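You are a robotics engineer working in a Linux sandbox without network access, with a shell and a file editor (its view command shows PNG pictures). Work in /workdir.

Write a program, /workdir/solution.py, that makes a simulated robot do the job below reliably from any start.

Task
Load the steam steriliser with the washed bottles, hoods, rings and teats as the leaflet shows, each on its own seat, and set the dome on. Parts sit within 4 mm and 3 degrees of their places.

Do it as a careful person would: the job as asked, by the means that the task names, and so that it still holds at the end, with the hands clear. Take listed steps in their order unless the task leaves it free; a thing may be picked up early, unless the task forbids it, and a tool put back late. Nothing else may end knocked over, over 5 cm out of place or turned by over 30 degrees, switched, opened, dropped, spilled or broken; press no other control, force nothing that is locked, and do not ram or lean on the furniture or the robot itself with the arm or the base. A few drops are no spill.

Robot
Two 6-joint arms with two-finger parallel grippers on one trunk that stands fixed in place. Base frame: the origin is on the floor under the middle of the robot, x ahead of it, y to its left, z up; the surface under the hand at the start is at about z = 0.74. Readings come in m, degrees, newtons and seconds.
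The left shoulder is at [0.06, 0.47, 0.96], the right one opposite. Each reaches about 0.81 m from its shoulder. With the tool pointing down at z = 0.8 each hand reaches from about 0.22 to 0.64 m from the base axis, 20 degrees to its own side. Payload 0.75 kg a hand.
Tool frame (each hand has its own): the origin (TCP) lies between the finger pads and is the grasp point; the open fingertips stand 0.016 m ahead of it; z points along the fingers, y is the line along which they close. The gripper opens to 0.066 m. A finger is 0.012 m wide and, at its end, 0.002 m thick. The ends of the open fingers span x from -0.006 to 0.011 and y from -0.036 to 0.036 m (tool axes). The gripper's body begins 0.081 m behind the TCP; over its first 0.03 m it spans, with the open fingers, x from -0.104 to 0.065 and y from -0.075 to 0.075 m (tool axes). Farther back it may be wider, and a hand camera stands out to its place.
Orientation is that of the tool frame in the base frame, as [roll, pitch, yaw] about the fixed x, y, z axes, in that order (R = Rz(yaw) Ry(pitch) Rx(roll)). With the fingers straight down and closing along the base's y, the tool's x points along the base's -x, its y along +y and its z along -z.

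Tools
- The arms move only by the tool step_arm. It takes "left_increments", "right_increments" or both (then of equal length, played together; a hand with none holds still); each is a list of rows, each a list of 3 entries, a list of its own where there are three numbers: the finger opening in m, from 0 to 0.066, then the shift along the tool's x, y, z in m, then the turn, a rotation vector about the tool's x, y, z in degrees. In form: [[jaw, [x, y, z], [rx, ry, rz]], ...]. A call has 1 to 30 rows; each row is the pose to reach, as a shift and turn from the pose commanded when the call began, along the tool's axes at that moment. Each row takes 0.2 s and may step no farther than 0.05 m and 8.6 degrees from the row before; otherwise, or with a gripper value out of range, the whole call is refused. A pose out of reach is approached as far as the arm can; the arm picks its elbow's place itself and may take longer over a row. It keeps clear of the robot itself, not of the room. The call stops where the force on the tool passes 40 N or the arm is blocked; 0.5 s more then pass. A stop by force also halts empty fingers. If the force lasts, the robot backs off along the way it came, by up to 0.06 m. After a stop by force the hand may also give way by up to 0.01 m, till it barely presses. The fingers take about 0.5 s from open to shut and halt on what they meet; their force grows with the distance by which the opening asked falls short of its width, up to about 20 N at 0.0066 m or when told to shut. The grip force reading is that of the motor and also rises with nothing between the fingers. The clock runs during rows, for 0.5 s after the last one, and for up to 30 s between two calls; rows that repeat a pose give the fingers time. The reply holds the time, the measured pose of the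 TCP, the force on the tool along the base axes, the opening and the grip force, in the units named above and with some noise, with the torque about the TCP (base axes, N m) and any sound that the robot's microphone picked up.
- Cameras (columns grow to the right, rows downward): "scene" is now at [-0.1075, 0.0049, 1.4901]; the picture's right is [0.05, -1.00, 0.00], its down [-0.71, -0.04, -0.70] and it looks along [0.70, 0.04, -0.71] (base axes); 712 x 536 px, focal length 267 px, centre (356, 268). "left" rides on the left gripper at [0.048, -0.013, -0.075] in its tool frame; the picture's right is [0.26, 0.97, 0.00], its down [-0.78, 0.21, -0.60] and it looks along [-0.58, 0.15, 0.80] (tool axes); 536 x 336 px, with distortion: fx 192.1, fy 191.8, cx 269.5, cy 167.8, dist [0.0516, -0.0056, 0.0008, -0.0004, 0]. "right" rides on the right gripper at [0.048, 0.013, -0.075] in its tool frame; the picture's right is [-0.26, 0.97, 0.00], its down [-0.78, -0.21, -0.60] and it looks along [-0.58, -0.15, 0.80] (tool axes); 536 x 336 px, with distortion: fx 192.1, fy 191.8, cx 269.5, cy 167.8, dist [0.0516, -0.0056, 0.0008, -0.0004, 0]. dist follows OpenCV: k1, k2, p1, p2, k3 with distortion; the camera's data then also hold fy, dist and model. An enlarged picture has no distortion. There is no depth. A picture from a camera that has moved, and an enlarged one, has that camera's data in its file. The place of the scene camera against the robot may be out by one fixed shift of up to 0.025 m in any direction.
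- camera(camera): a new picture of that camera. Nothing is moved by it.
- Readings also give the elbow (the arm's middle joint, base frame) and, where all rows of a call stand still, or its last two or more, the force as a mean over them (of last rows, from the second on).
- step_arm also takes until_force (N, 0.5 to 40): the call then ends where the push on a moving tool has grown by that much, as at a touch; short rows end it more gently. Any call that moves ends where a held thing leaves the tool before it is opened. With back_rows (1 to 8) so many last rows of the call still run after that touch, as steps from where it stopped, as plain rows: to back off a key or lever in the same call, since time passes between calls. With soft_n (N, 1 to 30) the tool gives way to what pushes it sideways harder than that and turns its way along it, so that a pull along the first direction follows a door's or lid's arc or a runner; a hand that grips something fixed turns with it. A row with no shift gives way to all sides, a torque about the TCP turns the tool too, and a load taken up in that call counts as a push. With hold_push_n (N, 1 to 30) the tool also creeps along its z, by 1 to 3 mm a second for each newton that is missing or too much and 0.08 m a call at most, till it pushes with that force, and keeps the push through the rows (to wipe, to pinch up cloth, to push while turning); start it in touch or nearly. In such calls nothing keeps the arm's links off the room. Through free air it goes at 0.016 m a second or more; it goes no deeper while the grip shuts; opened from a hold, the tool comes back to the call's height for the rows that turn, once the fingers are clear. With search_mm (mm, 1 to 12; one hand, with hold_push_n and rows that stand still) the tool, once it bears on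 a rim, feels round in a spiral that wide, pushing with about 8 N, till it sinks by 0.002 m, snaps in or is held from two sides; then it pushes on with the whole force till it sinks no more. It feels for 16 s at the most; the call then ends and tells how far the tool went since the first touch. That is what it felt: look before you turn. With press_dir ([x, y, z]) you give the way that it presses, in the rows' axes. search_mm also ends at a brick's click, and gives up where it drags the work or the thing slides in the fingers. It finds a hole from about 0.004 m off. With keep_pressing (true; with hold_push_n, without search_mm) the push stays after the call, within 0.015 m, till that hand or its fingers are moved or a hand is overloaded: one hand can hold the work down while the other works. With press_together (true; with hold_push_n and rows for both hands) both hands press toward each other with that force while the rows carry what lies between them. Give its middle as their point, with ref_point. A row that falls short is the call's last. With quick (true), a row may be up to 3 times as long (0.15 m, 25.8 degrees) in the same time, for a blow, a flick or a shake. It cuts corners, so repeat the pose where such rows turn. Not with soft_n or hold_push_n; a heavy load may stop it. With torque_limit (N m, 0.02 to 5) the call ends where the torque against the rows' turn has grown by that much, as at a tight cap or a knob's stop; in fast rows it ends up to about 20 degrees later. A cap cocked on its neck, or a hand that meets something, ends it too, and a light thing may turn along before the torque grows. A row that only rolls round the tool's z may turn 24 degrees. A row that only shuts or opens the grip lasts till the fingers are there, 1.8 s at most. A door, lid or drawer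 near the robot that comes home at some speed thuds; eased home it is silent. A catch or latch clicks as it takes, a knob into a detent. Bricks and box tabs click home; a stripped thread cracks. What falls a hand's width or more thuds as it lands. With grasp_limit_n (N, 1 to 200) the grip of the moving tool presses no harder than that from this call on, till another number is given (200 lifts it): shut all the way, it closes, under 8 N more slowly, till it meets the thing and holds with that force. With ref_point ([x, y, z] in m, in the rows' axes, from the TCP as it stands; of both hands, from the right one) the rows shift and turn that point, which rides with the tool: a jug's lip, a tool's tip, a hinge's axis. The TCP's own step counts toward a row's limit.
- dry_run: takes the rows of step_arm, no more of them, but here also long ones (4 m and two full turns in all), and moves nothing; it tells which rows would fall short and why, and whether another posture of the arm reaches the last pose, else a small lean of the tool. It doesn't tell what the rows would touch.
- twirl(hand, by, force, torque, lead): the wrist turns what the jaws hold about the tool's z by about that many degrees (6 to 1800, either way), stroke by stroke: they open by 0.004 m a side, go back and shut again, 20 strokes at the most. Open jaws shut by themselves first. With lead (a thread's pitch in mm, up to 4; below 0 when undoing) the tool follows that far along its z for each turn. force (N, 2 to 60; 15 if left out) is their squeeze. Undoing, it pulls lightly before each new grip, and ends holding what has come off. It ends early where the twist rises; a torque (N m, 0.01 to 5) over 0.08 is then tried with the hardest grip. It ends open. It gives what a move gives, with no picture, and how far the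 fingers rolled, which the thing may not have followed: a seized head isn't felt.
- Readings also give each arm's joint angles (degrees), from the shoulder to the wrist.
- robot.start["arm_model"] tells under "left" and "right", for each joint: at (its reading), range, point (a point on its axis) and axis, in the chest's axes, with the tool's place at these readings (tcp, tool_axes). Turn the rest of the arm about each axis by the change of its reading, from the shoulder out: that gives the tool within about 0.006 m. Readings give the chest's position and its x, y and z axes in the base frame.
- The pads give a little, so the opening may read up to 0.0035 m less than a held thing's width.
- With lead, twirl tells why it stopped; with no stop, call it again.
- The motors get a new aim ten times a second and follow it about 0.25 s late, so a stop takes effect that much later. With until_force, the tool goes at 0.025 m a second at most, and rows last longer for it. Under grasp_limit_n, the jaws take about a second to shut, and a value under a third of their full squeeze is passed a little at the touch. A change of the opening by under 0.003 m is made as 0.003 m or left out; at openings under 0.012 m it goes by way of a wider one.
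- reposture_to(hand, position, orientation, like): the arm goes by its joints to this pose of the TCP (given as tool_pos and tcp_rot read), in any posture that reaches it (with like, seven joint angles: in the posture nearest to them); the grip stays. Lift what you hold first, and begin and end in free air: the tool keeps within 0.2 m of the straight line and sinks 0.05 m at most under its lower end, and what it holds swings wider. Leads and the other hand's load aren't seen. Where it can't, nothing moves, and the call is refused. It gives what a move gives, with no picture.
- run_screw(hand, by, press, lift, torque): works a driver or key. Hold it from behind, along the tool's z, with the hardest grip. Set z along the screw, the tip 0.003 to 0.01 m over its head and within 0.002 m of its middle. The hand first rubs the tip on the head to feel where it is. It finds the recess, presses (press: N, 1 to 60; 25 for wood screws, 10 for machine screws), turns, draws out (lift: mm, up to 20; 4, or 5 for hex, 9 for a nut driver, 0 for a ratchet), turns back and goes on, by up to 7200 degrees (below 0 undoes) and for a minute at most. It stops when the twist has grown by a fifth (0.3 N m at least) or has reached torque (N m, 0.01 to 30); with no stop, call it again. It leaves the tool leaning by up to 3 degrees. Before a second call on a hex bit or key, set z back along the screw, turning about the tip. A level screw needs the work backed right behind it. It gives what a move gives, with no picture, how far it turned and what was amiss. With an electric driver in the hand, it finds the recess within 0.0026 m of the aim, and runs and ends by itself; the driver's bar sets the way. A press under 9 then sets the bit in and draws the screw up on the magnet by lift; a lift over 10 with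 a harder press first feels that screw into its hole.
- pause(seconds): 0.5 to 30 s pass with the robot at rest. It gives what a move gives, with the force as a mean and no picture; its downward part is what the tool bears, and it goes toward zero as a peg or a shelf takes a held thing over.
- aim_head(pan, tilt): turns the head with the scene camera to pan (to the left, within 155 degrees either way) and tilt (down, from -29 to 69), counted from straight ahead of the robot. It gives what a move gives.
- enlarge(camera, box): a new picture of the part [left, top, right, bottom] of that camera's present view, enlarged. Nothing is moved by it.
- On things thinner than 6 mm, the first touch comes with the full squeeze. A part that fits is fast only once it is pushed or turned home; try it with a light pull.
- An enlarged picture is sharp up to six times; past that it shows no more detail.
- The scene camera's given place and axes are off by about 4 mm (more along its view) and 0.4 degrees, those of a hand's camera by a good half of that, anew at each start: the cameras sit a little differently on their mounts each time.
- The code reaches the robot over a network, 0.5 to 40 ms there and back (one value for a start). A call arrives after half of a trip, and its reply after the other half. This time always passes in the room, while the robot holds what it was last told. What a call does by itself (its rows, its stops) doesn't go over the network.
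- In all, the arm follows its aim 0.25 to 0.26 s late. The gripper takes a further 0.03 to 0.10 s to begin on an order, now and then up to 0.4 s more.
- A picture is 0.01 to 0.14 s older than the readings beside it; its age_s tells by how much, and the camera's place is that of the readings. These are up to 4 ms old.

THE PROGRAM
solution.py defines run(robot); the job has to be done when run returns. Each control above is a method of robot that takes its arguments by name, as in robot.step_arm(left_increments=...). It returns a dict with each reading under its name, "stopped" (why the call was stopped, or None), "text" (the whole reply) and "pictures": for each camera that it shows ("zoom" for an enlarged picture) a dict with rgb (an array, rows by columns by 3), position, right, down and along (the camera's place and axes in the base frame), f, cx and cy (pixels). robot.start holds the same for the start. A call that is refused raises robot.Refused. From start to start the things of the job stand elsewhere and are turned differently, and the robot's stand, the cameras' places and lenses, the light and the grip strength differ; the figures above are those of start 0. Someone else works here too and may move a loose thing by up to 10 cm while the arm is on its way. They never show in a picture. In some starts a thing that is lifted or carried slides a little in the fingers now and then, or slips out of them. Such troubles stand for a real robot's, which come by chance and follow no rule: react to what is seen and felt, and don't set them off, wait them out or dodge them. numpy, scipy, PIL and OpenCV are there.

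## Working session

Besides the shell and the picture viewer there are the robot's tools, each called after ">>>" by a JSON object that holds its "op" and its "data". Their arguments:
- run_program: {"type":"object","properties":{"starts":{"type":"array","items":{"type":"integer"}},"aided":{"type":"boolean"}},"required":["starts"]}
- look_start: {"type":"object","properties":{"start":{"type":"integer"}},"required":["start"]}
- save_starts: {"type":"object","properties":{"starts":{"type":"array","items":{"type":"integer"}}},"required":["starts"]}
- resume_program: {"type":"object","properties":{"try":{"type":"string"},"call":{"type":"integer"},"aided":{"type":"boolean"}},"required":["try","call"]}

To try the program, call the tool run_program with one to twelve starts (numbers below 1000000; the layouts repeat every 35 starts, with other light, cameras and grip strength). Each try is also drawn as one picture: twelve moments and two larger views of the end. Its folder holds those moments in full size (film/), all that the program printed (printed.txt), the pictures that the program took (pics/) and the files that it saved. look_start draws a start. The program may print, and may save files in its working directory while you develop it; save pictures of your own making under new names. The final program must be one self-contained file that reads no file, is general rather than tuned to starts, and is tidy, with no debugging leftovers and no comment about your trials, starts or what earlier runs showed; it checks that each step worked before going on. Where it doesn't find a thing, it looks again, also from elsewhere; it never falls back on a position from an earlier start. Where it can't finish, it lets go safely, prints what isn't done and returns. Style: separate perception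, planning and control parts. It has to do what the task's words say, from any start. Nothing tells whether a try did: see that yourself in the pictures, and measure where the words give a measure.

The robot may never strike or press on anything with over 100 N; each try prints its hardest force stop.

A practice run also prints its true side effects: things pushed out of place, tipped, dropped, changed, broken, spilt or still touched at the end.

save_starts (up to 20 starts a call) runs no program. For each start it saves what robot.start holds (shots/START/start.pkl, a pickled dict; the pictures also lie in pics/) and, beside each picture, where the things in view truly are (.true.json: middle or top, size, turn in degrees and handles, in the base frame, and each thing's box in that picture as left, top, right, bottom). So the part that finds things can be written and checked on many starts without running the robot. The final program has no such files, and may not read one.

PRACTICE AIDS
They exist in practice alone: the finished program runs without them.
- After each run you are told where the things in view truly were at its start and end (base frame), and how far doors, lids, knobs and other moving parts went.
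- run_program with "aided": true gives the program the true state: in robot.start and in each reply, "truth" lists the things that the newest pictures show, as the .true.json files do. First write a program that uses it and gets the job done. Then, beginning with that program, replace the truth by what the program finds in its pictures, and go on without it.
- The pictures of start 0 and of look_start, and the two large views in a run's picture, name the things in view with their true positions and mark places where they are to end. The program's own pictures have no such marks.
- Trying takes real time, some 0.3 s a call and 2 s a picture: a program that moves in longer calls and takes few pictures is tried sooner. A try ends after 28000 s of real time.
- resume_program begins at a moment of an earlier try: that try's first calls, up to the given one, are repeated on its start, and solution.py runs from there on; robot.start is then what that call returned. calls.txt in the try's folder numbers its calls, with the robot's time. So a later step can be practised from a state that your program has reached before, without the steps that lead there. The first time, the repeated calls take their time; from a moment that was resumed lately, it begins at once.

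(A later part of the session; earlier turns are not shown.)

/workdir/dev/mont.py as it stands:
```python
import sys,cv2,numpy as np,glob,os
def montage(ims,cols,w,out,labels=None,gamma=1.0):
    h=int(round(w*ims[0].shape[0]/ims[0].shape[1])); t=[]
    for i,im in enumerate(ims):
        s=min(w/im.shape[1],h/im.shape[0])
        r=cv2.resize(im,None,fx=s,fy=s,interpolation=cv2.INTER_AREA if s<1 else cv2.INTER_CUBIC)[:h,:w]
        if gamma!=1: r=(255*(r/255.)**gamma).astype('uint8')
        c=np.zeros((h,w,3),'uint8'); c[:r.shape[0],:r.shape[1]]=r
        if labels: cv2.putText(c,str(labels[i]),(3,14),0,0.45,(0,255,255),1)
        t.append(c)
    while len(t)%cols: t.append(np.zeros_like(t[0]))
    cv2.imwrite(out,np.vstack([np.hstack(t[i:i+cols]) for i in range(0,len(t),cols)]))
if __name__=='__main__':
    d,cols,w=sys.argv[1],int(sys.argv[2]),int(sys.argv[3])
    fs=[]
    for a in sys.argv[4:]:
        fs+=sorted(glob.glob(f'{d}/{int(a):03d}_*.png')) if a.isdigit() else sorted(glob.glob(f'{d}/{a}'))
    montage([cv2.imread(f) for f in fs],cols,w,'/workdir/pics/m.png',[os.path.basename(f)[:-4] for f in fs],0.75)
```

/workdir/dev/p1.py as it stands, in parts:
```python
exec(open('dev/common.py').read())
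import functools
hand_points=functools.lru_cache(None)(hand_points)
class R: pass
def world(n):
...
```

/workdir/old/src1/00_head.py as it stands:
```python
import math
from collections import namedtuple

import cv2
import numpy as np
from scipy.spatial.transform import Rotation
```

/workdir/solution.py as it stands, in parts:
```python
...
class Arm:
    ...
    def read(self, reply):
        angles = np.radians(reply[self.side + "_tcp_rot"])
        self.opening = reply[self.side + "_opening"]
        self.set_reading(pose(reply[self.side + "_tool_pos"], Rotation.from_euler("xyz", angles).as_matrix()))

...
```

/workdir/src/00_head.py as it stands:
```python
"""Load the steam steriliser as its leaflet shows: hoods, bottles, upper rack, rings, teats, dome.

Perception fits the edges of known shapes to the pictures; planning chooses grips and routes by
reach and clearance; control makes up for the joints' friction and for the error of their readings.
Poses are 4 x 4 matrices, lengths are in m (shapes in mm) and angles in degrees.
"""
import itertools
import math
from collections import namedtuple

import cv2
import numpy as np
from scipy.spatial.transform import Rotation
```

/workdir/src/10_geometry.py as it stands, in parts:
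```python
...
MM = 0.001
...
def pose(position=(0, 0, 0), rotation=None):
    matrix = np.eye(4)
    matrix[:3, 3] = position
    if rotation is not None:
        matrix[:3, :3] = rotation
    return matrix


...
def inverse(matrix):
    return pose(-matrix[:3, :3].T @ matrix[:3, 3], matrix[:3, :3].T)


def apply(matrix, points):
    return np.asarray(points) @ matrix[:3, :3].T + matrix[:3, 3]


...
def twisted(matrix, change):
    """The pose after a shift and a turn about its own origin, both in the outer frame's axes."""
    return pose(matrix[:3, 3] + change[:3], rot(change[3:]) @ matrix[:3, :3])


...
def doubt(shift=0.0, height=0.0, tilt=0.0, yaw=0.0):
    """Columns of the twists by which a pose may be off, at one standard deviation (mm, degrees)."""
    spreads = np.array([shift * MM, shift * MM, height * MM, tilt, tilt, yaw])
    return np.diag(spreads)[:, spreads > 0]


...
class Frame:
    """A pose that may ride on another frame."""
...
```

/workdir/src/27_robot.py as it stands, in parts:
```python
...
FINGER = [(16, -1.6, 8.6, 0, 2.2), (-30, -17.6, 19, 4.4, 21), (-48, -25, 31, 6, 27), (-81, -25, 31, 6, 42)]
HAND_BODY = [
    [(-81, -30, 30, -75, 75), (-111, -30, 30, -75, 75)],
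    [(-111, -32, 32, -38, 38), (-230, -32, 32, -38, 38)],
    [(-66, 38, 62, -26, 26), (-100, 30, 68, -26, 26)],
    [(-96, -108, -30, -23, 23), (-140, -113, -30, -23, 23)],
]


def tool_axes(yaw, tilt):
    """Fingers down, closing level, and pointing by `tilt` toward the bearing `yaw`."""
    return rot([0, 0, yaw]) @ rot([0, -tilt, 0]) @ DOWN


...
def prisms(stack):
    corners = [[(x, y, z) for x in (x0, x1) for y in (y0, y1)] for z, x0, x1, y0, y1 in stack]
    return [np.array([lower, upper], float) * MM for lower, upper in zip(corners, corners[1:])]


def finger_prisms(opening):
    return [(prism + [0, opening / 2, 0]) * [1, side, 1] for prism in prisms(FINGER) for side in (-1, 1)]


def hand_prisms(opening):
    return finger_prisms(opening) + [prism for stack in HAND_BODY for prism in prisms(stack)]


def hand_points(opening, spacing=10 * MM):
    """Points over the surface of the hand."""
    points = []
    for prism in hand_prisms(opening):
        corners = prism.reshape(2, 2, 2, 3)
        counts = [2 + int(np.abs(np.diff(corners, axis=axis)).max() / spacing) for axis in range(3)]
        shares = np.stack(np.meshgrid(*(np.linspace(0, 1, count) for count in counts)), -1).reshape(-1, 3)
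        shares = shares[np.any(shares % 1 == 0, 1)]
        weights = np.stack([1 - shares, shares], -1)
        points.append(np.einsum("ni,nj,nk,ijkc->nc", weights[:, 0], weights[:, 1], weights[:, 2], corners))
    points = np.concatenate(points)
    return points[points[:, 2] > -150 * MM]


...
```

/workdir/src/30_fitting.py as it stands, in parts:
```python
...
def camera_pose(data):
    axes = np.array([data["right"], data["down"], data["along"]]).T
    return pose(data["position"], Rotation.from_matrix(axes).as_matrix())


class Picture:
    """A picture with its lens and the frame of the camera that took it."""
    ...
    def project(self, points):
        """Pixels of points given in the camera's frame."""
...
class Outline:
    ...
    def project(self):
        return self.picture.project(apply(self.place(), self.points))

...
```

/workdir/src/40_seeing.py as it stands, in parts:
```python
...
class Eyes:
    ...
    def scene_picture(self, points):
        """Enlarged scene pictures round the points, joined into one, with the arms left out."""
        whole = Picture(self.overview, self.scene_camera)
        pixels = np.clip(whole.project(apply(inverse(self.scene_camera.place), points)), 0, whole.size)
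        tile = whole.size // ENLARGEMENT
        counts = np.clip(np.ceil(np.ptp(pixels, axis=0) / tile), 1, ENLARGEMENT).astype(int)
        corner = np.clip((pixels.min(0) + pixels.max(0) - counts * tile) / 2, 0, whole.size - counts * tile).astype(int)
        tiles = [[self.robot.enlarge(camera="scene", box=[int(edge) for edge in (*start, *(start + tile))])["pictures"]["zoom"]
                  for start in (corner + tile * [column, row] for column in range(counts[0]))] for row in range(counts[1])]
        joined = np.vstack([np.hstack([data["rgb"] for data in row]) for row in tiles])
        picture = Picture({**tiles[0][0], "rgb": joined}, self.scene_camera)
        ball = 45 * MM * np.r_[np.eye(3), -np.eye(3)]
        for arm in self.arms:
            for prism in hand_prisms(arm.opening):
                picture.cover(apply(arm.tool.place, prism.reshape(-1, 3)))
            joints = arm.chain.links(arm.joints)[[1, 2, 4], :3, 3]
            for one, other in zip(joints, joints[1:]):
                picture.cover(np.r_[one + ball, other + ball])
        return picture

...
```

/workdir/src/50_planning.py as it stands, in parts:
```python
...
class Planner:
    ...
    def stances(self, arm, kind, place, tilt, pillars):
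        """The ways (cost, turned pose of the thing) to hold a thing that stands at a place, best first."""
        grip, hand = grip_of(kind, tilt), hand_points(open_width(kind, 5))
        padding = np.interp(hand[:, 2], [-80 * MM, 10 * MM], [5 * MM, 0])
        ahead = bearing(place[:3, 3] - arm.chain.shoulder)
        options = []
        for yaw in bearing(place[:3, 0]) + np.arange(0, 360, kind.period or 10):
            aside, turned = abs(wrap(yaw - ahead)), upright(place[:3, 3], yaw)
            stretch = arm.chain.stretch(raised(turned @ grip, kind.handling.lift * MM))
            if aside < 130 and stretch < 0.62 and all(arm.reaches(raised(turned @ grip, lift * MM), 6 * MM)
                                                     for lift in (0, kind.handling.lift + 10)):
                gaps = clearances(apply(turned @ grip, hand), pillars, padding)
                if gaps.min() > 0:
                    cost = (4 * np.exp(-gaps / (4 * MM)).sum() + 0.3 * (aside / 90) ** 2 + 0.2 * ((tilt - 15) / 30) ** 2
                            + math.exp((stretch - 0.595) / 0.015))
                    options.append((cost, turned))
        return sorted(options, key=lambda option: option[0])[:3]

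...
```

View /workdir/pics/m.png

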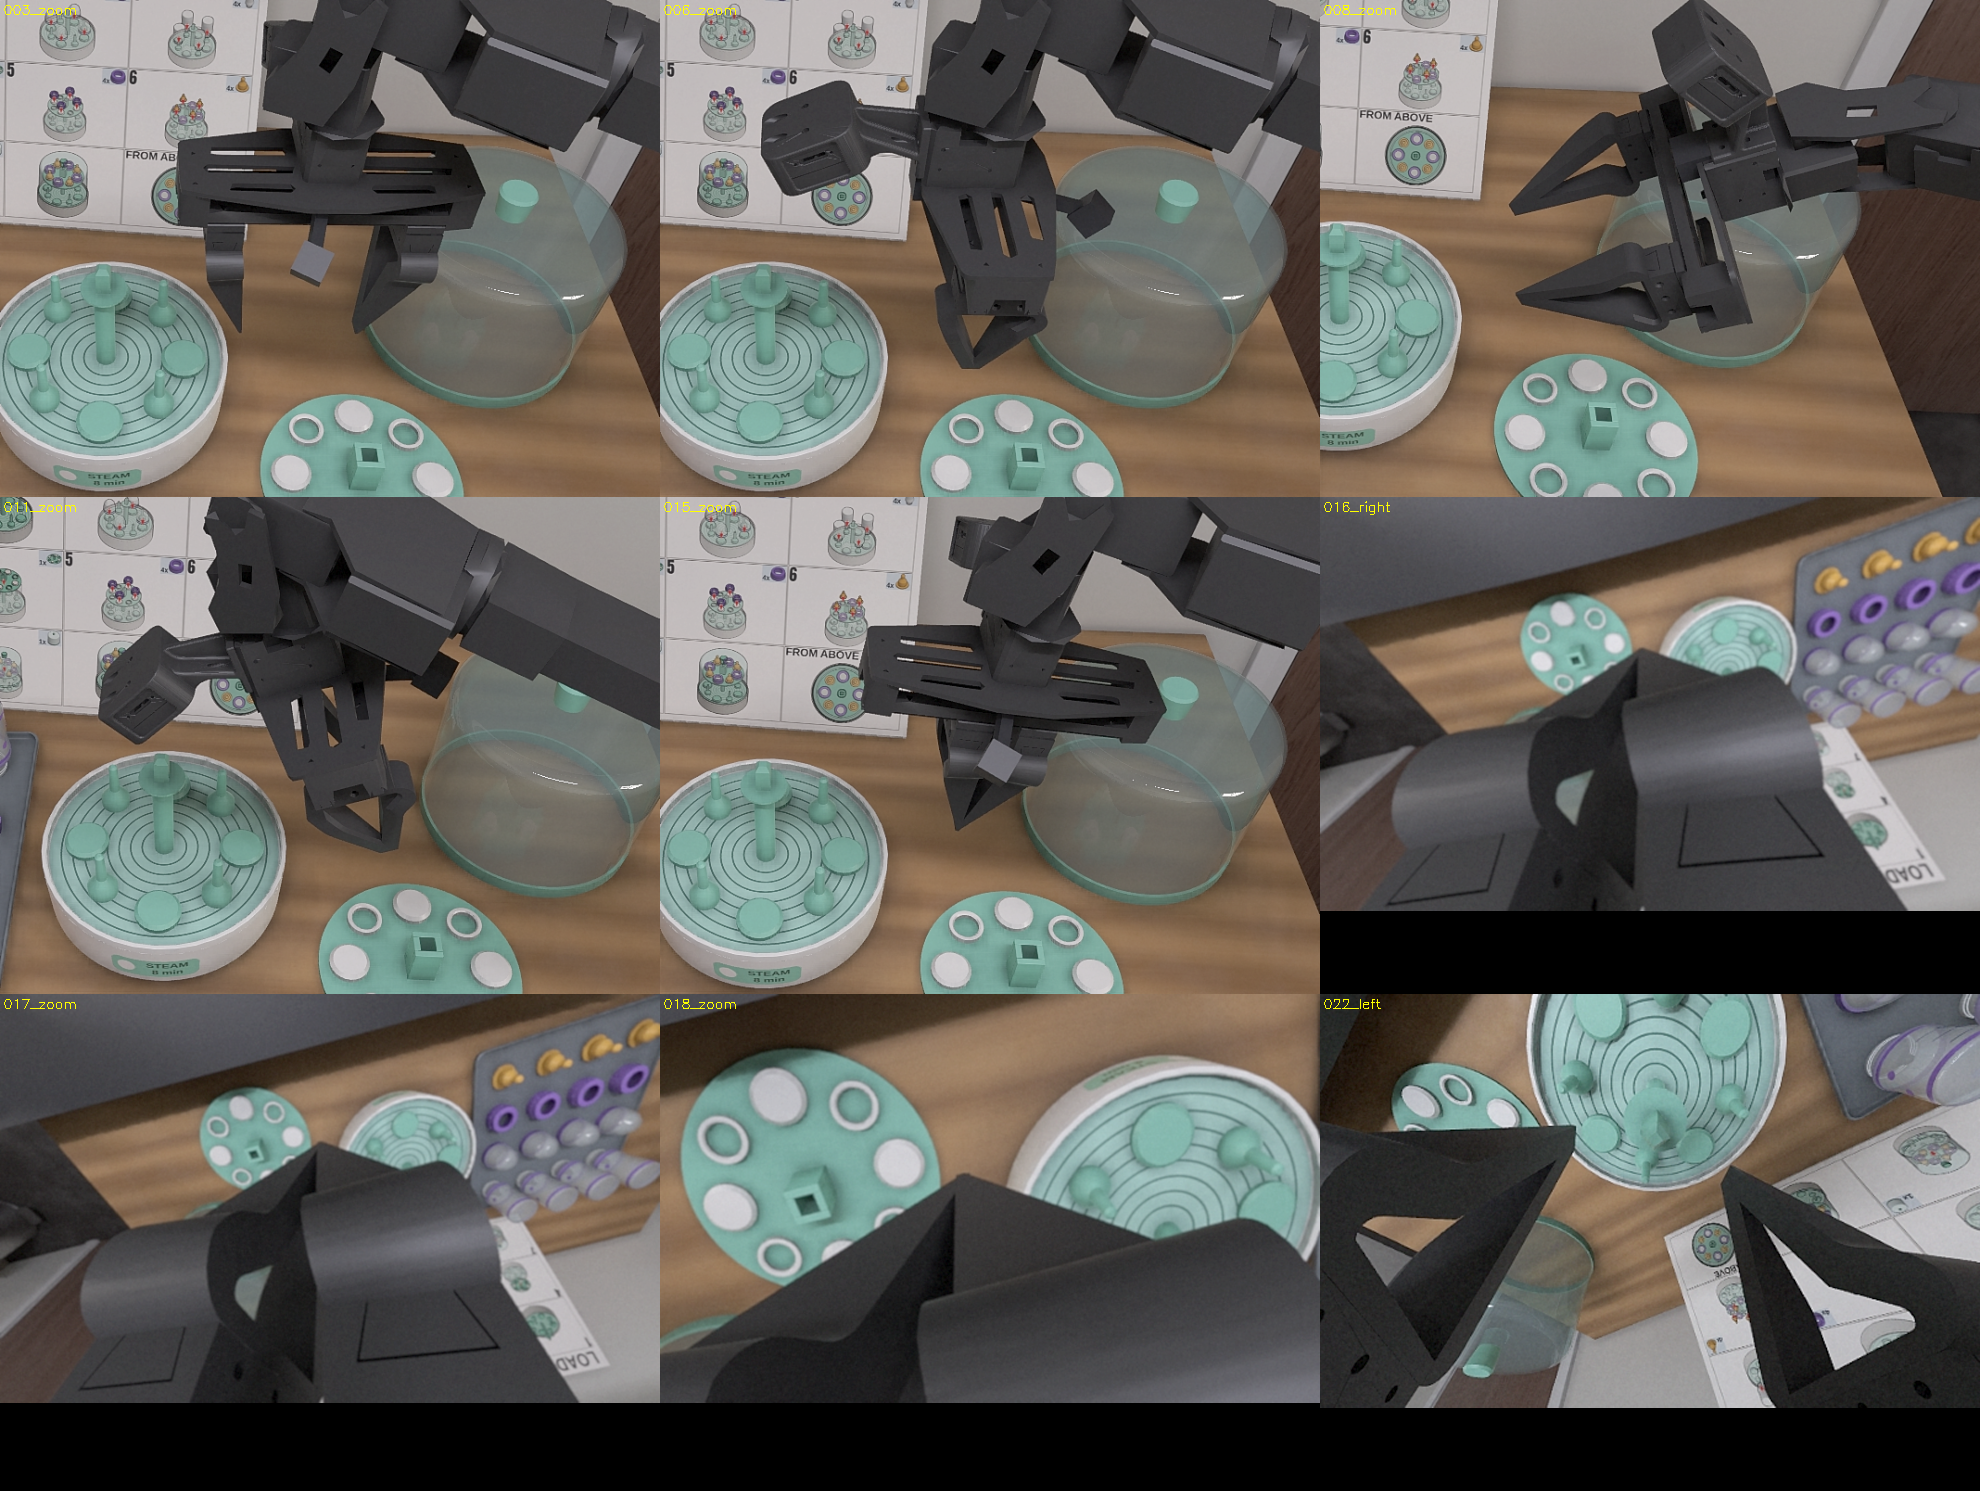

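```bash
cd /workdir && cat > dev/h1.py <<'EOF'
exec(open('dev/common.py').read())
from scipy.optimize import minimize
run='runs/004_start17'
print(os.listdir(run)); print(open(run+'/calls.txt').read()); print(open(run+'/printed.txt').read()[:3000]); print(open(run+'/solution.py').read()[-2500:])
EOF
python3 dev/h1.py
```

```text
['film', 'calls.txt', 'solution.py', 'printed.txt', 'pics', 'log.pkl', 'film.png']
1 2.4 s step_arm
2 3.7 s step_arm
3 3.7 s enlarge
4 7.4 s step_arm
5 7.5 s enlarge
6 10.2 s step_arm
7 10.2 s enlarge
8 13.8 s step_arm
9 13.8 s enlarge
10 17.7 s step_arm
11 19.6 s step_arm
12 19.6 s enlarge
13 19.7 s camera
14 19.7 s enlarge
15 19.7 s enlarge
16 22.4 s step_arm
17 26.6 s step_arm
18 26.6 s camera
19 27.3 s step_arm
20 28.1 s step_arm
21 28.8 s step_arm
22 29.5 s step_arm
23 30.2 s step_arm
24 31.0 s step_arm
25 31.7 s step_arm
26 32.4 s step_arm
27 33.1 s step_arm
28 33.9 s step_arm
29 34.7 s step_arm
30 35.4 s step_arm
31 36.1 s step_arm
32 36.9 s step_arm
33 37.6 s step_arm
34 38.3 s step_arm
35 39.0 s step_arm
36 39.8 s step_arm
37 40.5 s step_arm
38 41.2 s step_arm
39 41.9 s step_arm
40 42.7 s step_arm
41 43.4 s step_arm
42 44.1 s step_arm
43 44.8 s step_arm
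44 45.5 s step_arm
45 46.3 s step_arm
46 47.0 s step_arm
47 47.7 s step_arm
48 48.5 s step_arm
49 49.2 s step_arm
50 49.9 s step_arm
51 50.6 s step_arm
52 51.4 s step_arm
53 52.1 s step_arm
54 52.8 s step_arm
55 55.3 s pause

/workdir/runs/004_start17
 t 2.4 p [0.3007 0.5196 1.0975] err mm [ 0.7 -0.4 -2.5] deg [-0.7  0.   0. ] F [2.1, 0.4, -0.2] q [-11.7, -20.5, 0.0, 103.7, 0.1, 97.7, -11.8] jaw 0.066 0.0
(0, 0) t 3.7 p [ 0.2214 -0.0787  1.0753] err mm [ 1.4  1.3 -4.7] deg [-0.9  0.3  0.1] F [2.9, 8.1, 3.3] q [67.6, 13.7, 0.0, 69.1, -0.1, 98.2, 67.5] jaw 0.066 0.0
(90, 0) t 7.4 p [ 0.2211 -0.0782  1.0756] err mm [ 1.1  1.8 -4.4] deg [-0.5 -0.   0. ] F [2.0, 4.0, -0.5] q [67.7, 13.4, 0.0, 69.5, -0.2, 97.6, -22.3] jaw 0.066 0.0
(90, 60) t 10.2 p [ 0.2201 -0.0793  1.0777] err mm [ 0.1  0.7 -2.3] deg [-0.3  0.2  0.4] F [2.8, 4.6, 1.1] q [53.5, -14.2, 0.0, 121.0, 61.3, 36.2, -76.5] jaw 0.066 0.1
(90, -30) t 13.8 p [ 0.2205 -0.0822  1.08  ] err mm [ 0.5 -2.2  0. ] deg [ 7.3 -0.2 -0.3] F [-3.4, -9.5, -5.0] q [71.0, 29.9, 0.0, 45.9, -9.0, 125.5, -22.5] jaw 0.066 0.0
 t 19.6 p [ 0.2211 -0.0806  1.074 ] err mm [ 1.1 -0.6 -6. ] deg [ 6.3 -0.  -0.2] F [2.3, 5.7, 0.7] q [66.3, 8.3, 0.0, 77.0, 2.6, 88.9, 66.5] jaw 0.0 22.5
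{'position': array([ 0.1739, -0.076 ,  1.1497]), 'right': array([0.258 , 0.9603, 0.1066]), 'down': array([ 0.7749, -0.2715,  0.5708]), 'along': array([ 0.577 , -0.0646, -0.8142]), 'f': 195.9, 'cx': 268.9, 'cy': 166.0, 'age_s': 0.139, 'rgb': (332, 536, 3)}
{'position': array([ 0.1739, -0.076 ,  1.1497]), 'right': array([0.258 , 0.9603, 0.1066]), 'down': array([ 0.7749, -0.2715,  0.5708]), 'along': array([ 0.577 , -0.0646, -0.8142]), 'f': 459.7, 'cx': 266.7, 'cy': 254.7, 'age_s': 0.125, 'rgb': (332, 536, 3)}
 t 26.6 p [0.3769 0.0502 0.9683] err mm [ 0.9  0.2 -1.7] deg [ 0.7 -0.1  0.1] F [-6.5, 7.3, -2.7] q [53.1, 36.9, 0.0, 52.3, -0.5, 91.4, 3.2] jaw 0.066 0.0
(0, 1) t 27.3 p [0.3774 0.0498 0.9697] err mm [ 0.4 -0.2 -0.3] deg [ 0.7 -0.1 -0. ] F [-5.5, 8.3, -2.2] q [53.1, 37.1, 0.0, 51.7, -0.5, 91.7, 3.1] jaw 0.066 0.1
(0, 2) t 28.1 p [0.3775 0.0498 0.9698] err mm [-0.5 -0.2 -0.2] deg [ 0.7 -0.1 -0. ] F [-5.6, 8.0, -2.1] q [53.1, 37.1, 0.0, 51.7, -0.5, 91.7, 3.1] jaw 0.066 0.0
(0, 3) t 28.8 p [0.3786 0.05   0.9695] err mm [-0.4  0.  -0.5] deg [ 0.7 -0.1 -0. ] F [-6.1, 7.6, -2.6] q [53.0, 37.3, 0.0, 51.5, -0.5, 91.8, 2.9] jaw 0.066 0.0
(0, 4) t 29.5 p [0.3788 0.05   0.9696] err mm [-1.2  0.  -0.4] deg [ 0.7 -0.1 -0. ] F [-5.1, 7.4, -2.9] q [53.0, 37.3, 0.0, 51.4, -0.5, 91.8, 2.9] jaw 0.066 0.1
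(0, 6) t 30.2 p [0.3811 0.0506 0.9694] err mm [-0.9  0.6 -0.6] deg [ 0.7 -0.1 -0. ] F [-6.4, 9.0, -2.4] q [52.8, 37.6, 0.0, 50.9, -0.5, 92.0, 2.7] jaw 0.066 0.0
(0, 8) t 31.0 p [0.3825 0.0498 0.9694] err mm [-1.5 -0.2 -0.6] deg [ 0.6 -0.1 -0.1] F [-6.5, 7.7, -2.8] q [52.7, 38.0, 0.0, 50.2, -0.5, 92.3, 2.6] jaw 0.066 0.0
(0, 7) t 31.7 p [0.3828 0.0499 0.9694] err mm [-0.2 -0.1 -0.6] deg [ 0.6 -0.1 -0.1] F [-5.9, 8.2, -2.3] q [52.7, 38.0, 0.0, 50.2, -0.5, 92.3, 2.5] jaw 0.066 0.1
(0, 6) t 32.4 p [0.3829 0.0499 0.9694] err mm [ 0.9 -0.1 -0.6] deg [ 0.6 -0.1 -0. ] F [-1.5, 1.0, 0.1] q [52.7, 38.0, 0.0, 50.2, -0.5, 92.3, 2.5] jaw 0.066 0.0
(0, 5) t 33.1 p [0.3829 0.0499 0.9693] err 
not None: s.jaw[h]=jaw
        d=R0.T@(p-p0); w=logR(R0.T@R)
        n=int(max(1,np.ceil(np.linalg.norm(d)/speed),np.ceil(np.linalg.norm(w)/turn)))
        if n+hold>30:
            s.move(h,p0+R0@d/2,R0@rv(w/2),None,speed,turn,0); return s.move(h,p,R,None,speed,turn,hold,**kw)
        rows=[[s.jaw[h],list(d*min(i,n)/n),list(w*min(i,n)/n)] for i in range(1,n+1+hold)]
        r=s.r.step_arm(**{h+'_increments':rows},**kw); s.last=r; s.cmd[h]=(p,R)
        if r['stopped']: print('STOP',r['stopped'])
        s.note('move',r)
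        return r
    def show(s,h,tag=''):
        p,R=s.pose(h); pc,Rc=s.cmd[h]
        print(tag,'t',s.last['clock'],'p',p,'err mm',np.round((p-pc)*1000,1),'deg',np.round(logR(R@Rc.T),1),'F',s.last[h+'_wrist_force'],'q',s.last[h+'_joint angles'],'jaw',s.last[h+'_opening'],s.last[h+'_finger_force'])
    def cam(s,c):
        r=s.r.camera(camera=c); s.note(('cam',c,s.last),r); return r['pictures'][c]
    def zoom(s,c,box):
        r=s.r.enlarge(camera=c,box=[int(b) for b in box]); s.note(('zoom',c,s.last),r); return r['pictures']['zoom']
    def zoomat(s,P,w):
        u,v=proj(s.scene,P); return s.zoom('scene',[u-w,v-w*.753,u+w,v+w*.753])
    def save(s,name): pickle.dump(s.log,open(name,'wb'))
def proj(p,P):
    d=np.array(P)-p['position']
    return p['cx']+p['f']*d@p['right']/(d@p['along']), p['cy']+p['f']*d@p['down']/(d@p['along'])
def run(robot):
    b=Bot(robot); b.scene=robot.start['pictures']['scene']
    print(os.getcwd())
    b.move('left',[0.3,0.52,1.1]); b.show('left')
    P=[0.22,-0.08,1.08]
    for yaw,tilt in [(0,0),(90,0),(90,60),(90,-30)]:
        b.move('right',P,toolR(yaw,tilt)); b.show('right',(yaw,tilt))
        b.zoomat(np.array(P)-0.06*toolR(yaw,tilt)[:,2],130)
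    b.move('right',P,toolR(0,0))
    b.move('right',P,toolR(0,0),jaw=0.0,hold=4); b.show('right')
    b.zoomat(np.array(P)+[0,0,.06],130)
    b.cam('right')
    z=b.zoom('right',[0,0,536,336]); print({k:(v.shape if k=='rgb' else v) for k,v in z.items()})
    z=b.zoom('right',[200,60,340,200]); print({k:(v.shape if k=='rgb' else v) for k,v in z.items()})
    b.move('right',[0.2,-0.35,1.1],jaw=0.066)
    # tracking
    h='left'
    P=np.array([0.376,0.05,0.97]); R=toolR(-50,0)
    b.move(h,P,R); b.show(h)
    b.cam(h)
    for ax in range(3):
        for d in [1,2,3,4,6,8,7,6,5,4,2,0]:
            Q=P.copy(); Q[ax]+=d/1000
            b.move(h,Q,hold=0); b.show(h,(ax,d))
    r=robot.pause(seconds=2); b.last=r; b.show(h)
    print(r['text'])
    b.save('log.pkl')
```

```bash
cd /workdir && cat > dev/h1.py <<'EOF'
exec(open('dev/common.py').read())
from scipy.optimize import minimize
run='runs/004_start17'
P=[(3,[0.2214,-0.0787,1.0753],0,0),(6,[0.2211,-0.0782,1.0756],90,0),(8,[0.2201,-0.0793,1.0777],90,60),(11,[0.2205,-0.0822,1.08],90,-23)]
ims=[]
for n,p,yaw,tilt in P:
    d=json.load(open(f'{run}/pics/{n:03d}_zoom.json')); d=d.get('camera',d) if isinstance(d.get('camera'),dict) else d
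    d['rgb']=cv2.imread(f'{run}/pics/{n:03d}_zoom.png')[:,:,::-1].copy()
    pic=Picture(d,Frame(camera_pose(d)))
    T=pose(p,tool_axes(yaw,tilt))
    px=lambda T,x:pic.project(apply(inverse(pic.camera.place)@T,x))
    s=660/712
    cube=np.array([.048,.013,-.075])-.011*np.array([-.58,-.15,.8])
    pts={3:([[.0035,.034,.016],[.0035,-.034,.016],cube],[[240,332],[357,333],[312,262]]),
         6:([[.0035,-.034,.016],cube],[[970-660,368],[1092-660,213]]),
         8:([[.0035,.034,.016],[.0035,-.034,.016]],[[1512-1320,210],[1519-1320,298]]),
         11:([[.0035,-.034,.016],cube],[[385,851-497],[433,675-497]])}[n]
    U=doubt(15,15,2,2)
    r=minimize(lambda c:np.sum((px(twisted(T,U@c),np.array(pts[0]))-np.array(pts[1])/s)**2)/4+c@c,np.zeros(6))
    T=twisted(T,U@r.x); print(U@r.x,r.fun)
    im=(255*(d['rgb'][:,:,::-1]/255.)**.55).astype('uint8'); im=cv2.resize(im,None,fx=2,fy=2,interpolation=cv2.INTER_CUBIC)
    for pr in hand_prisms(.066):
        q=(px(T,pr.reshape(-1,3))*2).astype(int)
        for a,b in [(0,1),(1,3),(3,2),(2,0),(4,5),(5,7),(7,6),(6,4),(0,4),(1,5),(2,6),(3,7)]:
            cv2.line(im,tuple(q[a].tolist()),tuple(q[b].tolist()),(0,0,255),1,cv2.LINE_AA)
    ims.append(im[:850,150:1250])
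montage(ims,2,1000,'pics/m.png')
EOF
python3 dev/h1.py
```

```text
[-0.0011  0.0068  0.0144  0.9469  5.5892  2.374 ] 12.111282064706968
[ -0.0772   0.0127   0.0552 -10.0433  19.329    4.9028] 180.09051065887755
[ -0.0955   0.0277   0.1505  -0.1061  65.3732 -11.1316] 1458.495671347925
[-0.0911  0.0196  0.0723 -4.2517 18.8312 -0.6801] 166.96485407865973
```

View /workdir/pics/m.png

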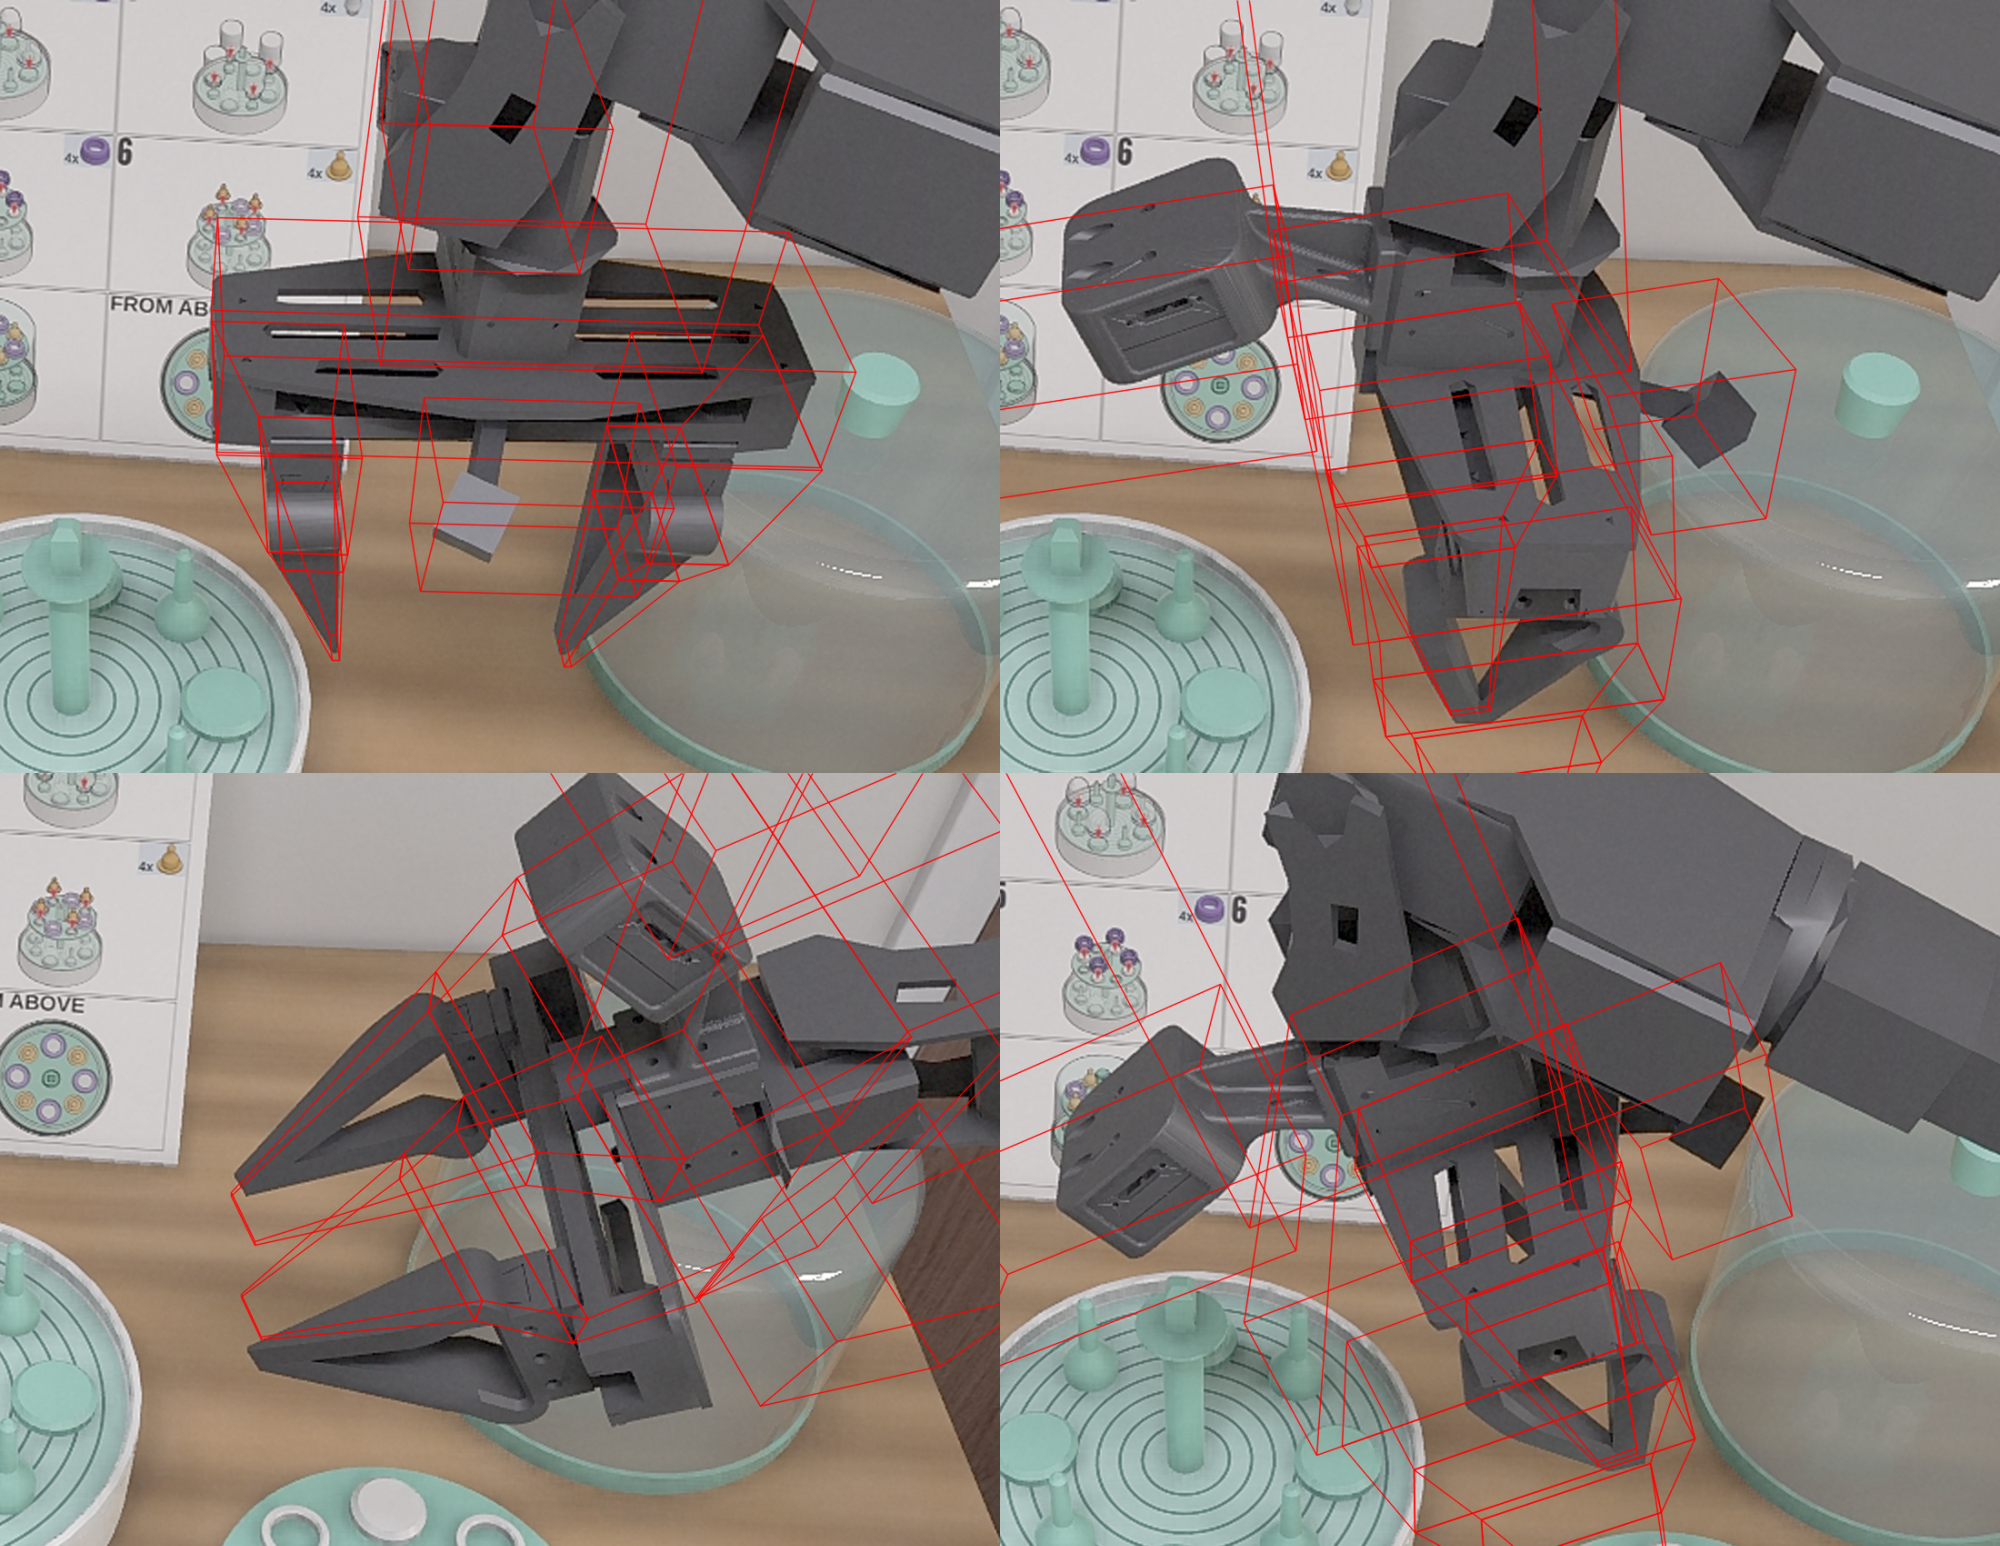

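```bash
cd /workdir && python3 - <<'EOF'
import re
s=open('src/27_robot.py').read()
old=s[s.index('HAND_BODY = ['):s.index('def tool_axes')]
new='''HAND_BODY = [
    [(-81, -18, 20, -75, 75), (-104, -20, 22, -75, 75)],
    [(-95, -32, 34, -42, 42), (-104, -32, 34, -42, 42)],
    [(-104, -32, 32, -32, 32), (-230, -32, 32, -32, 32)],
    [(-96, -108, -30, -23, 23), (-145, -113, -30, -23, 23)],
]
HAND_CAMERA = [(-68, 46, 60, 5, 23), (-80, 42, 66, 4, 25), (-100, 30, 58, 4, 25)]      # mirrored on the left hand


'''
s=s.replace(old,new)
s=s.replace('''def hand_prisms(opening):
    return finger_prisms(opening) + [prism for stack in HAND_BODY for prism in prisms(stack)]


def hand_points(opening, spacing=10 * MM):
    """Points over the surface of the hand."""
    points = []
    for prism in hand_prisms(opening):''','''def hand_prisms(side, opening):
    camera = [prism * [1, -1 if side == "left" else 1, 1] for prism in prisms(HAND_CAMERA)]
    return finger_prisms(opening) + camera + [prism for stack in HAND_BODY for prism in prisms(stack)]


@functools.lru_cache(maxsize=None)
def hand_points(side, opening, spacing=10 * MM):
    """Points over the surface of the hand."""
    points = []
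    for prism in hand_prisms(side, opening):''')
s=s.replace('''    points = np.concatenate(points)
    return points[points[:, 2] > -150 * MM]''','''    return np.concatenate(points)''')
open('src/27_robot.py','w').write(s)
s=open('src/00_head.py').read().replace('import itertools','import functools\nimport itertools'); open('src/00_head.py','w').write(s)
s=open('src/40_seeing.py').read().replace('hand_prisms(arm.opening)','hand_prisms(arm.side, arm.opening)'); open('src/40_seeing.py','w').write(s)
s=open('src/50_planning.py').read().replace('hand_points(','hand_points(arm.side, '); open('src/50_planning.py','w').write(s)
s=open('dev/p1.py').read().replace('hand_points(open','hand_points(m.arm.side,open').replace('hand_points=functools.lru_cache(None)(hand_points)\n',''); open('dev/p1.py','w').write(s)
s=open('dev/h1.py').read().replace('hand_prisms(.066)','hand_prisms("right",.066)').replace('6:([[.0035,-.034','6:([[.0035,.034').replace('11:([[.0035,-.034','11:([[.0035,.034').replace('8:([[.0035,.034,.016],[.0035,-.034,.016]]','8:([[.0035,-.034,.016],[.0035,.034,.016]]').replace('.011*np','.007*np'); open('dev/h1.py','w').write(s)
EOF
python3 dev/h1.py
```

```text
[-0.0014  0.0068  0.015   1.0265  5.9563  2.422 ] 13.589290797002331
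[-0.0038  0.0082  0.0241 -0.9524  2.0941  1.0253] 5.023283975114661
[ 0.0181  0.0049  0.0149  0.0725 -0.0547  0.2166] 2.5755263496683174
[-0.0032  0.0091  0.0236  0.3258  2.0741 -0.0587] 4.395443282175839
```

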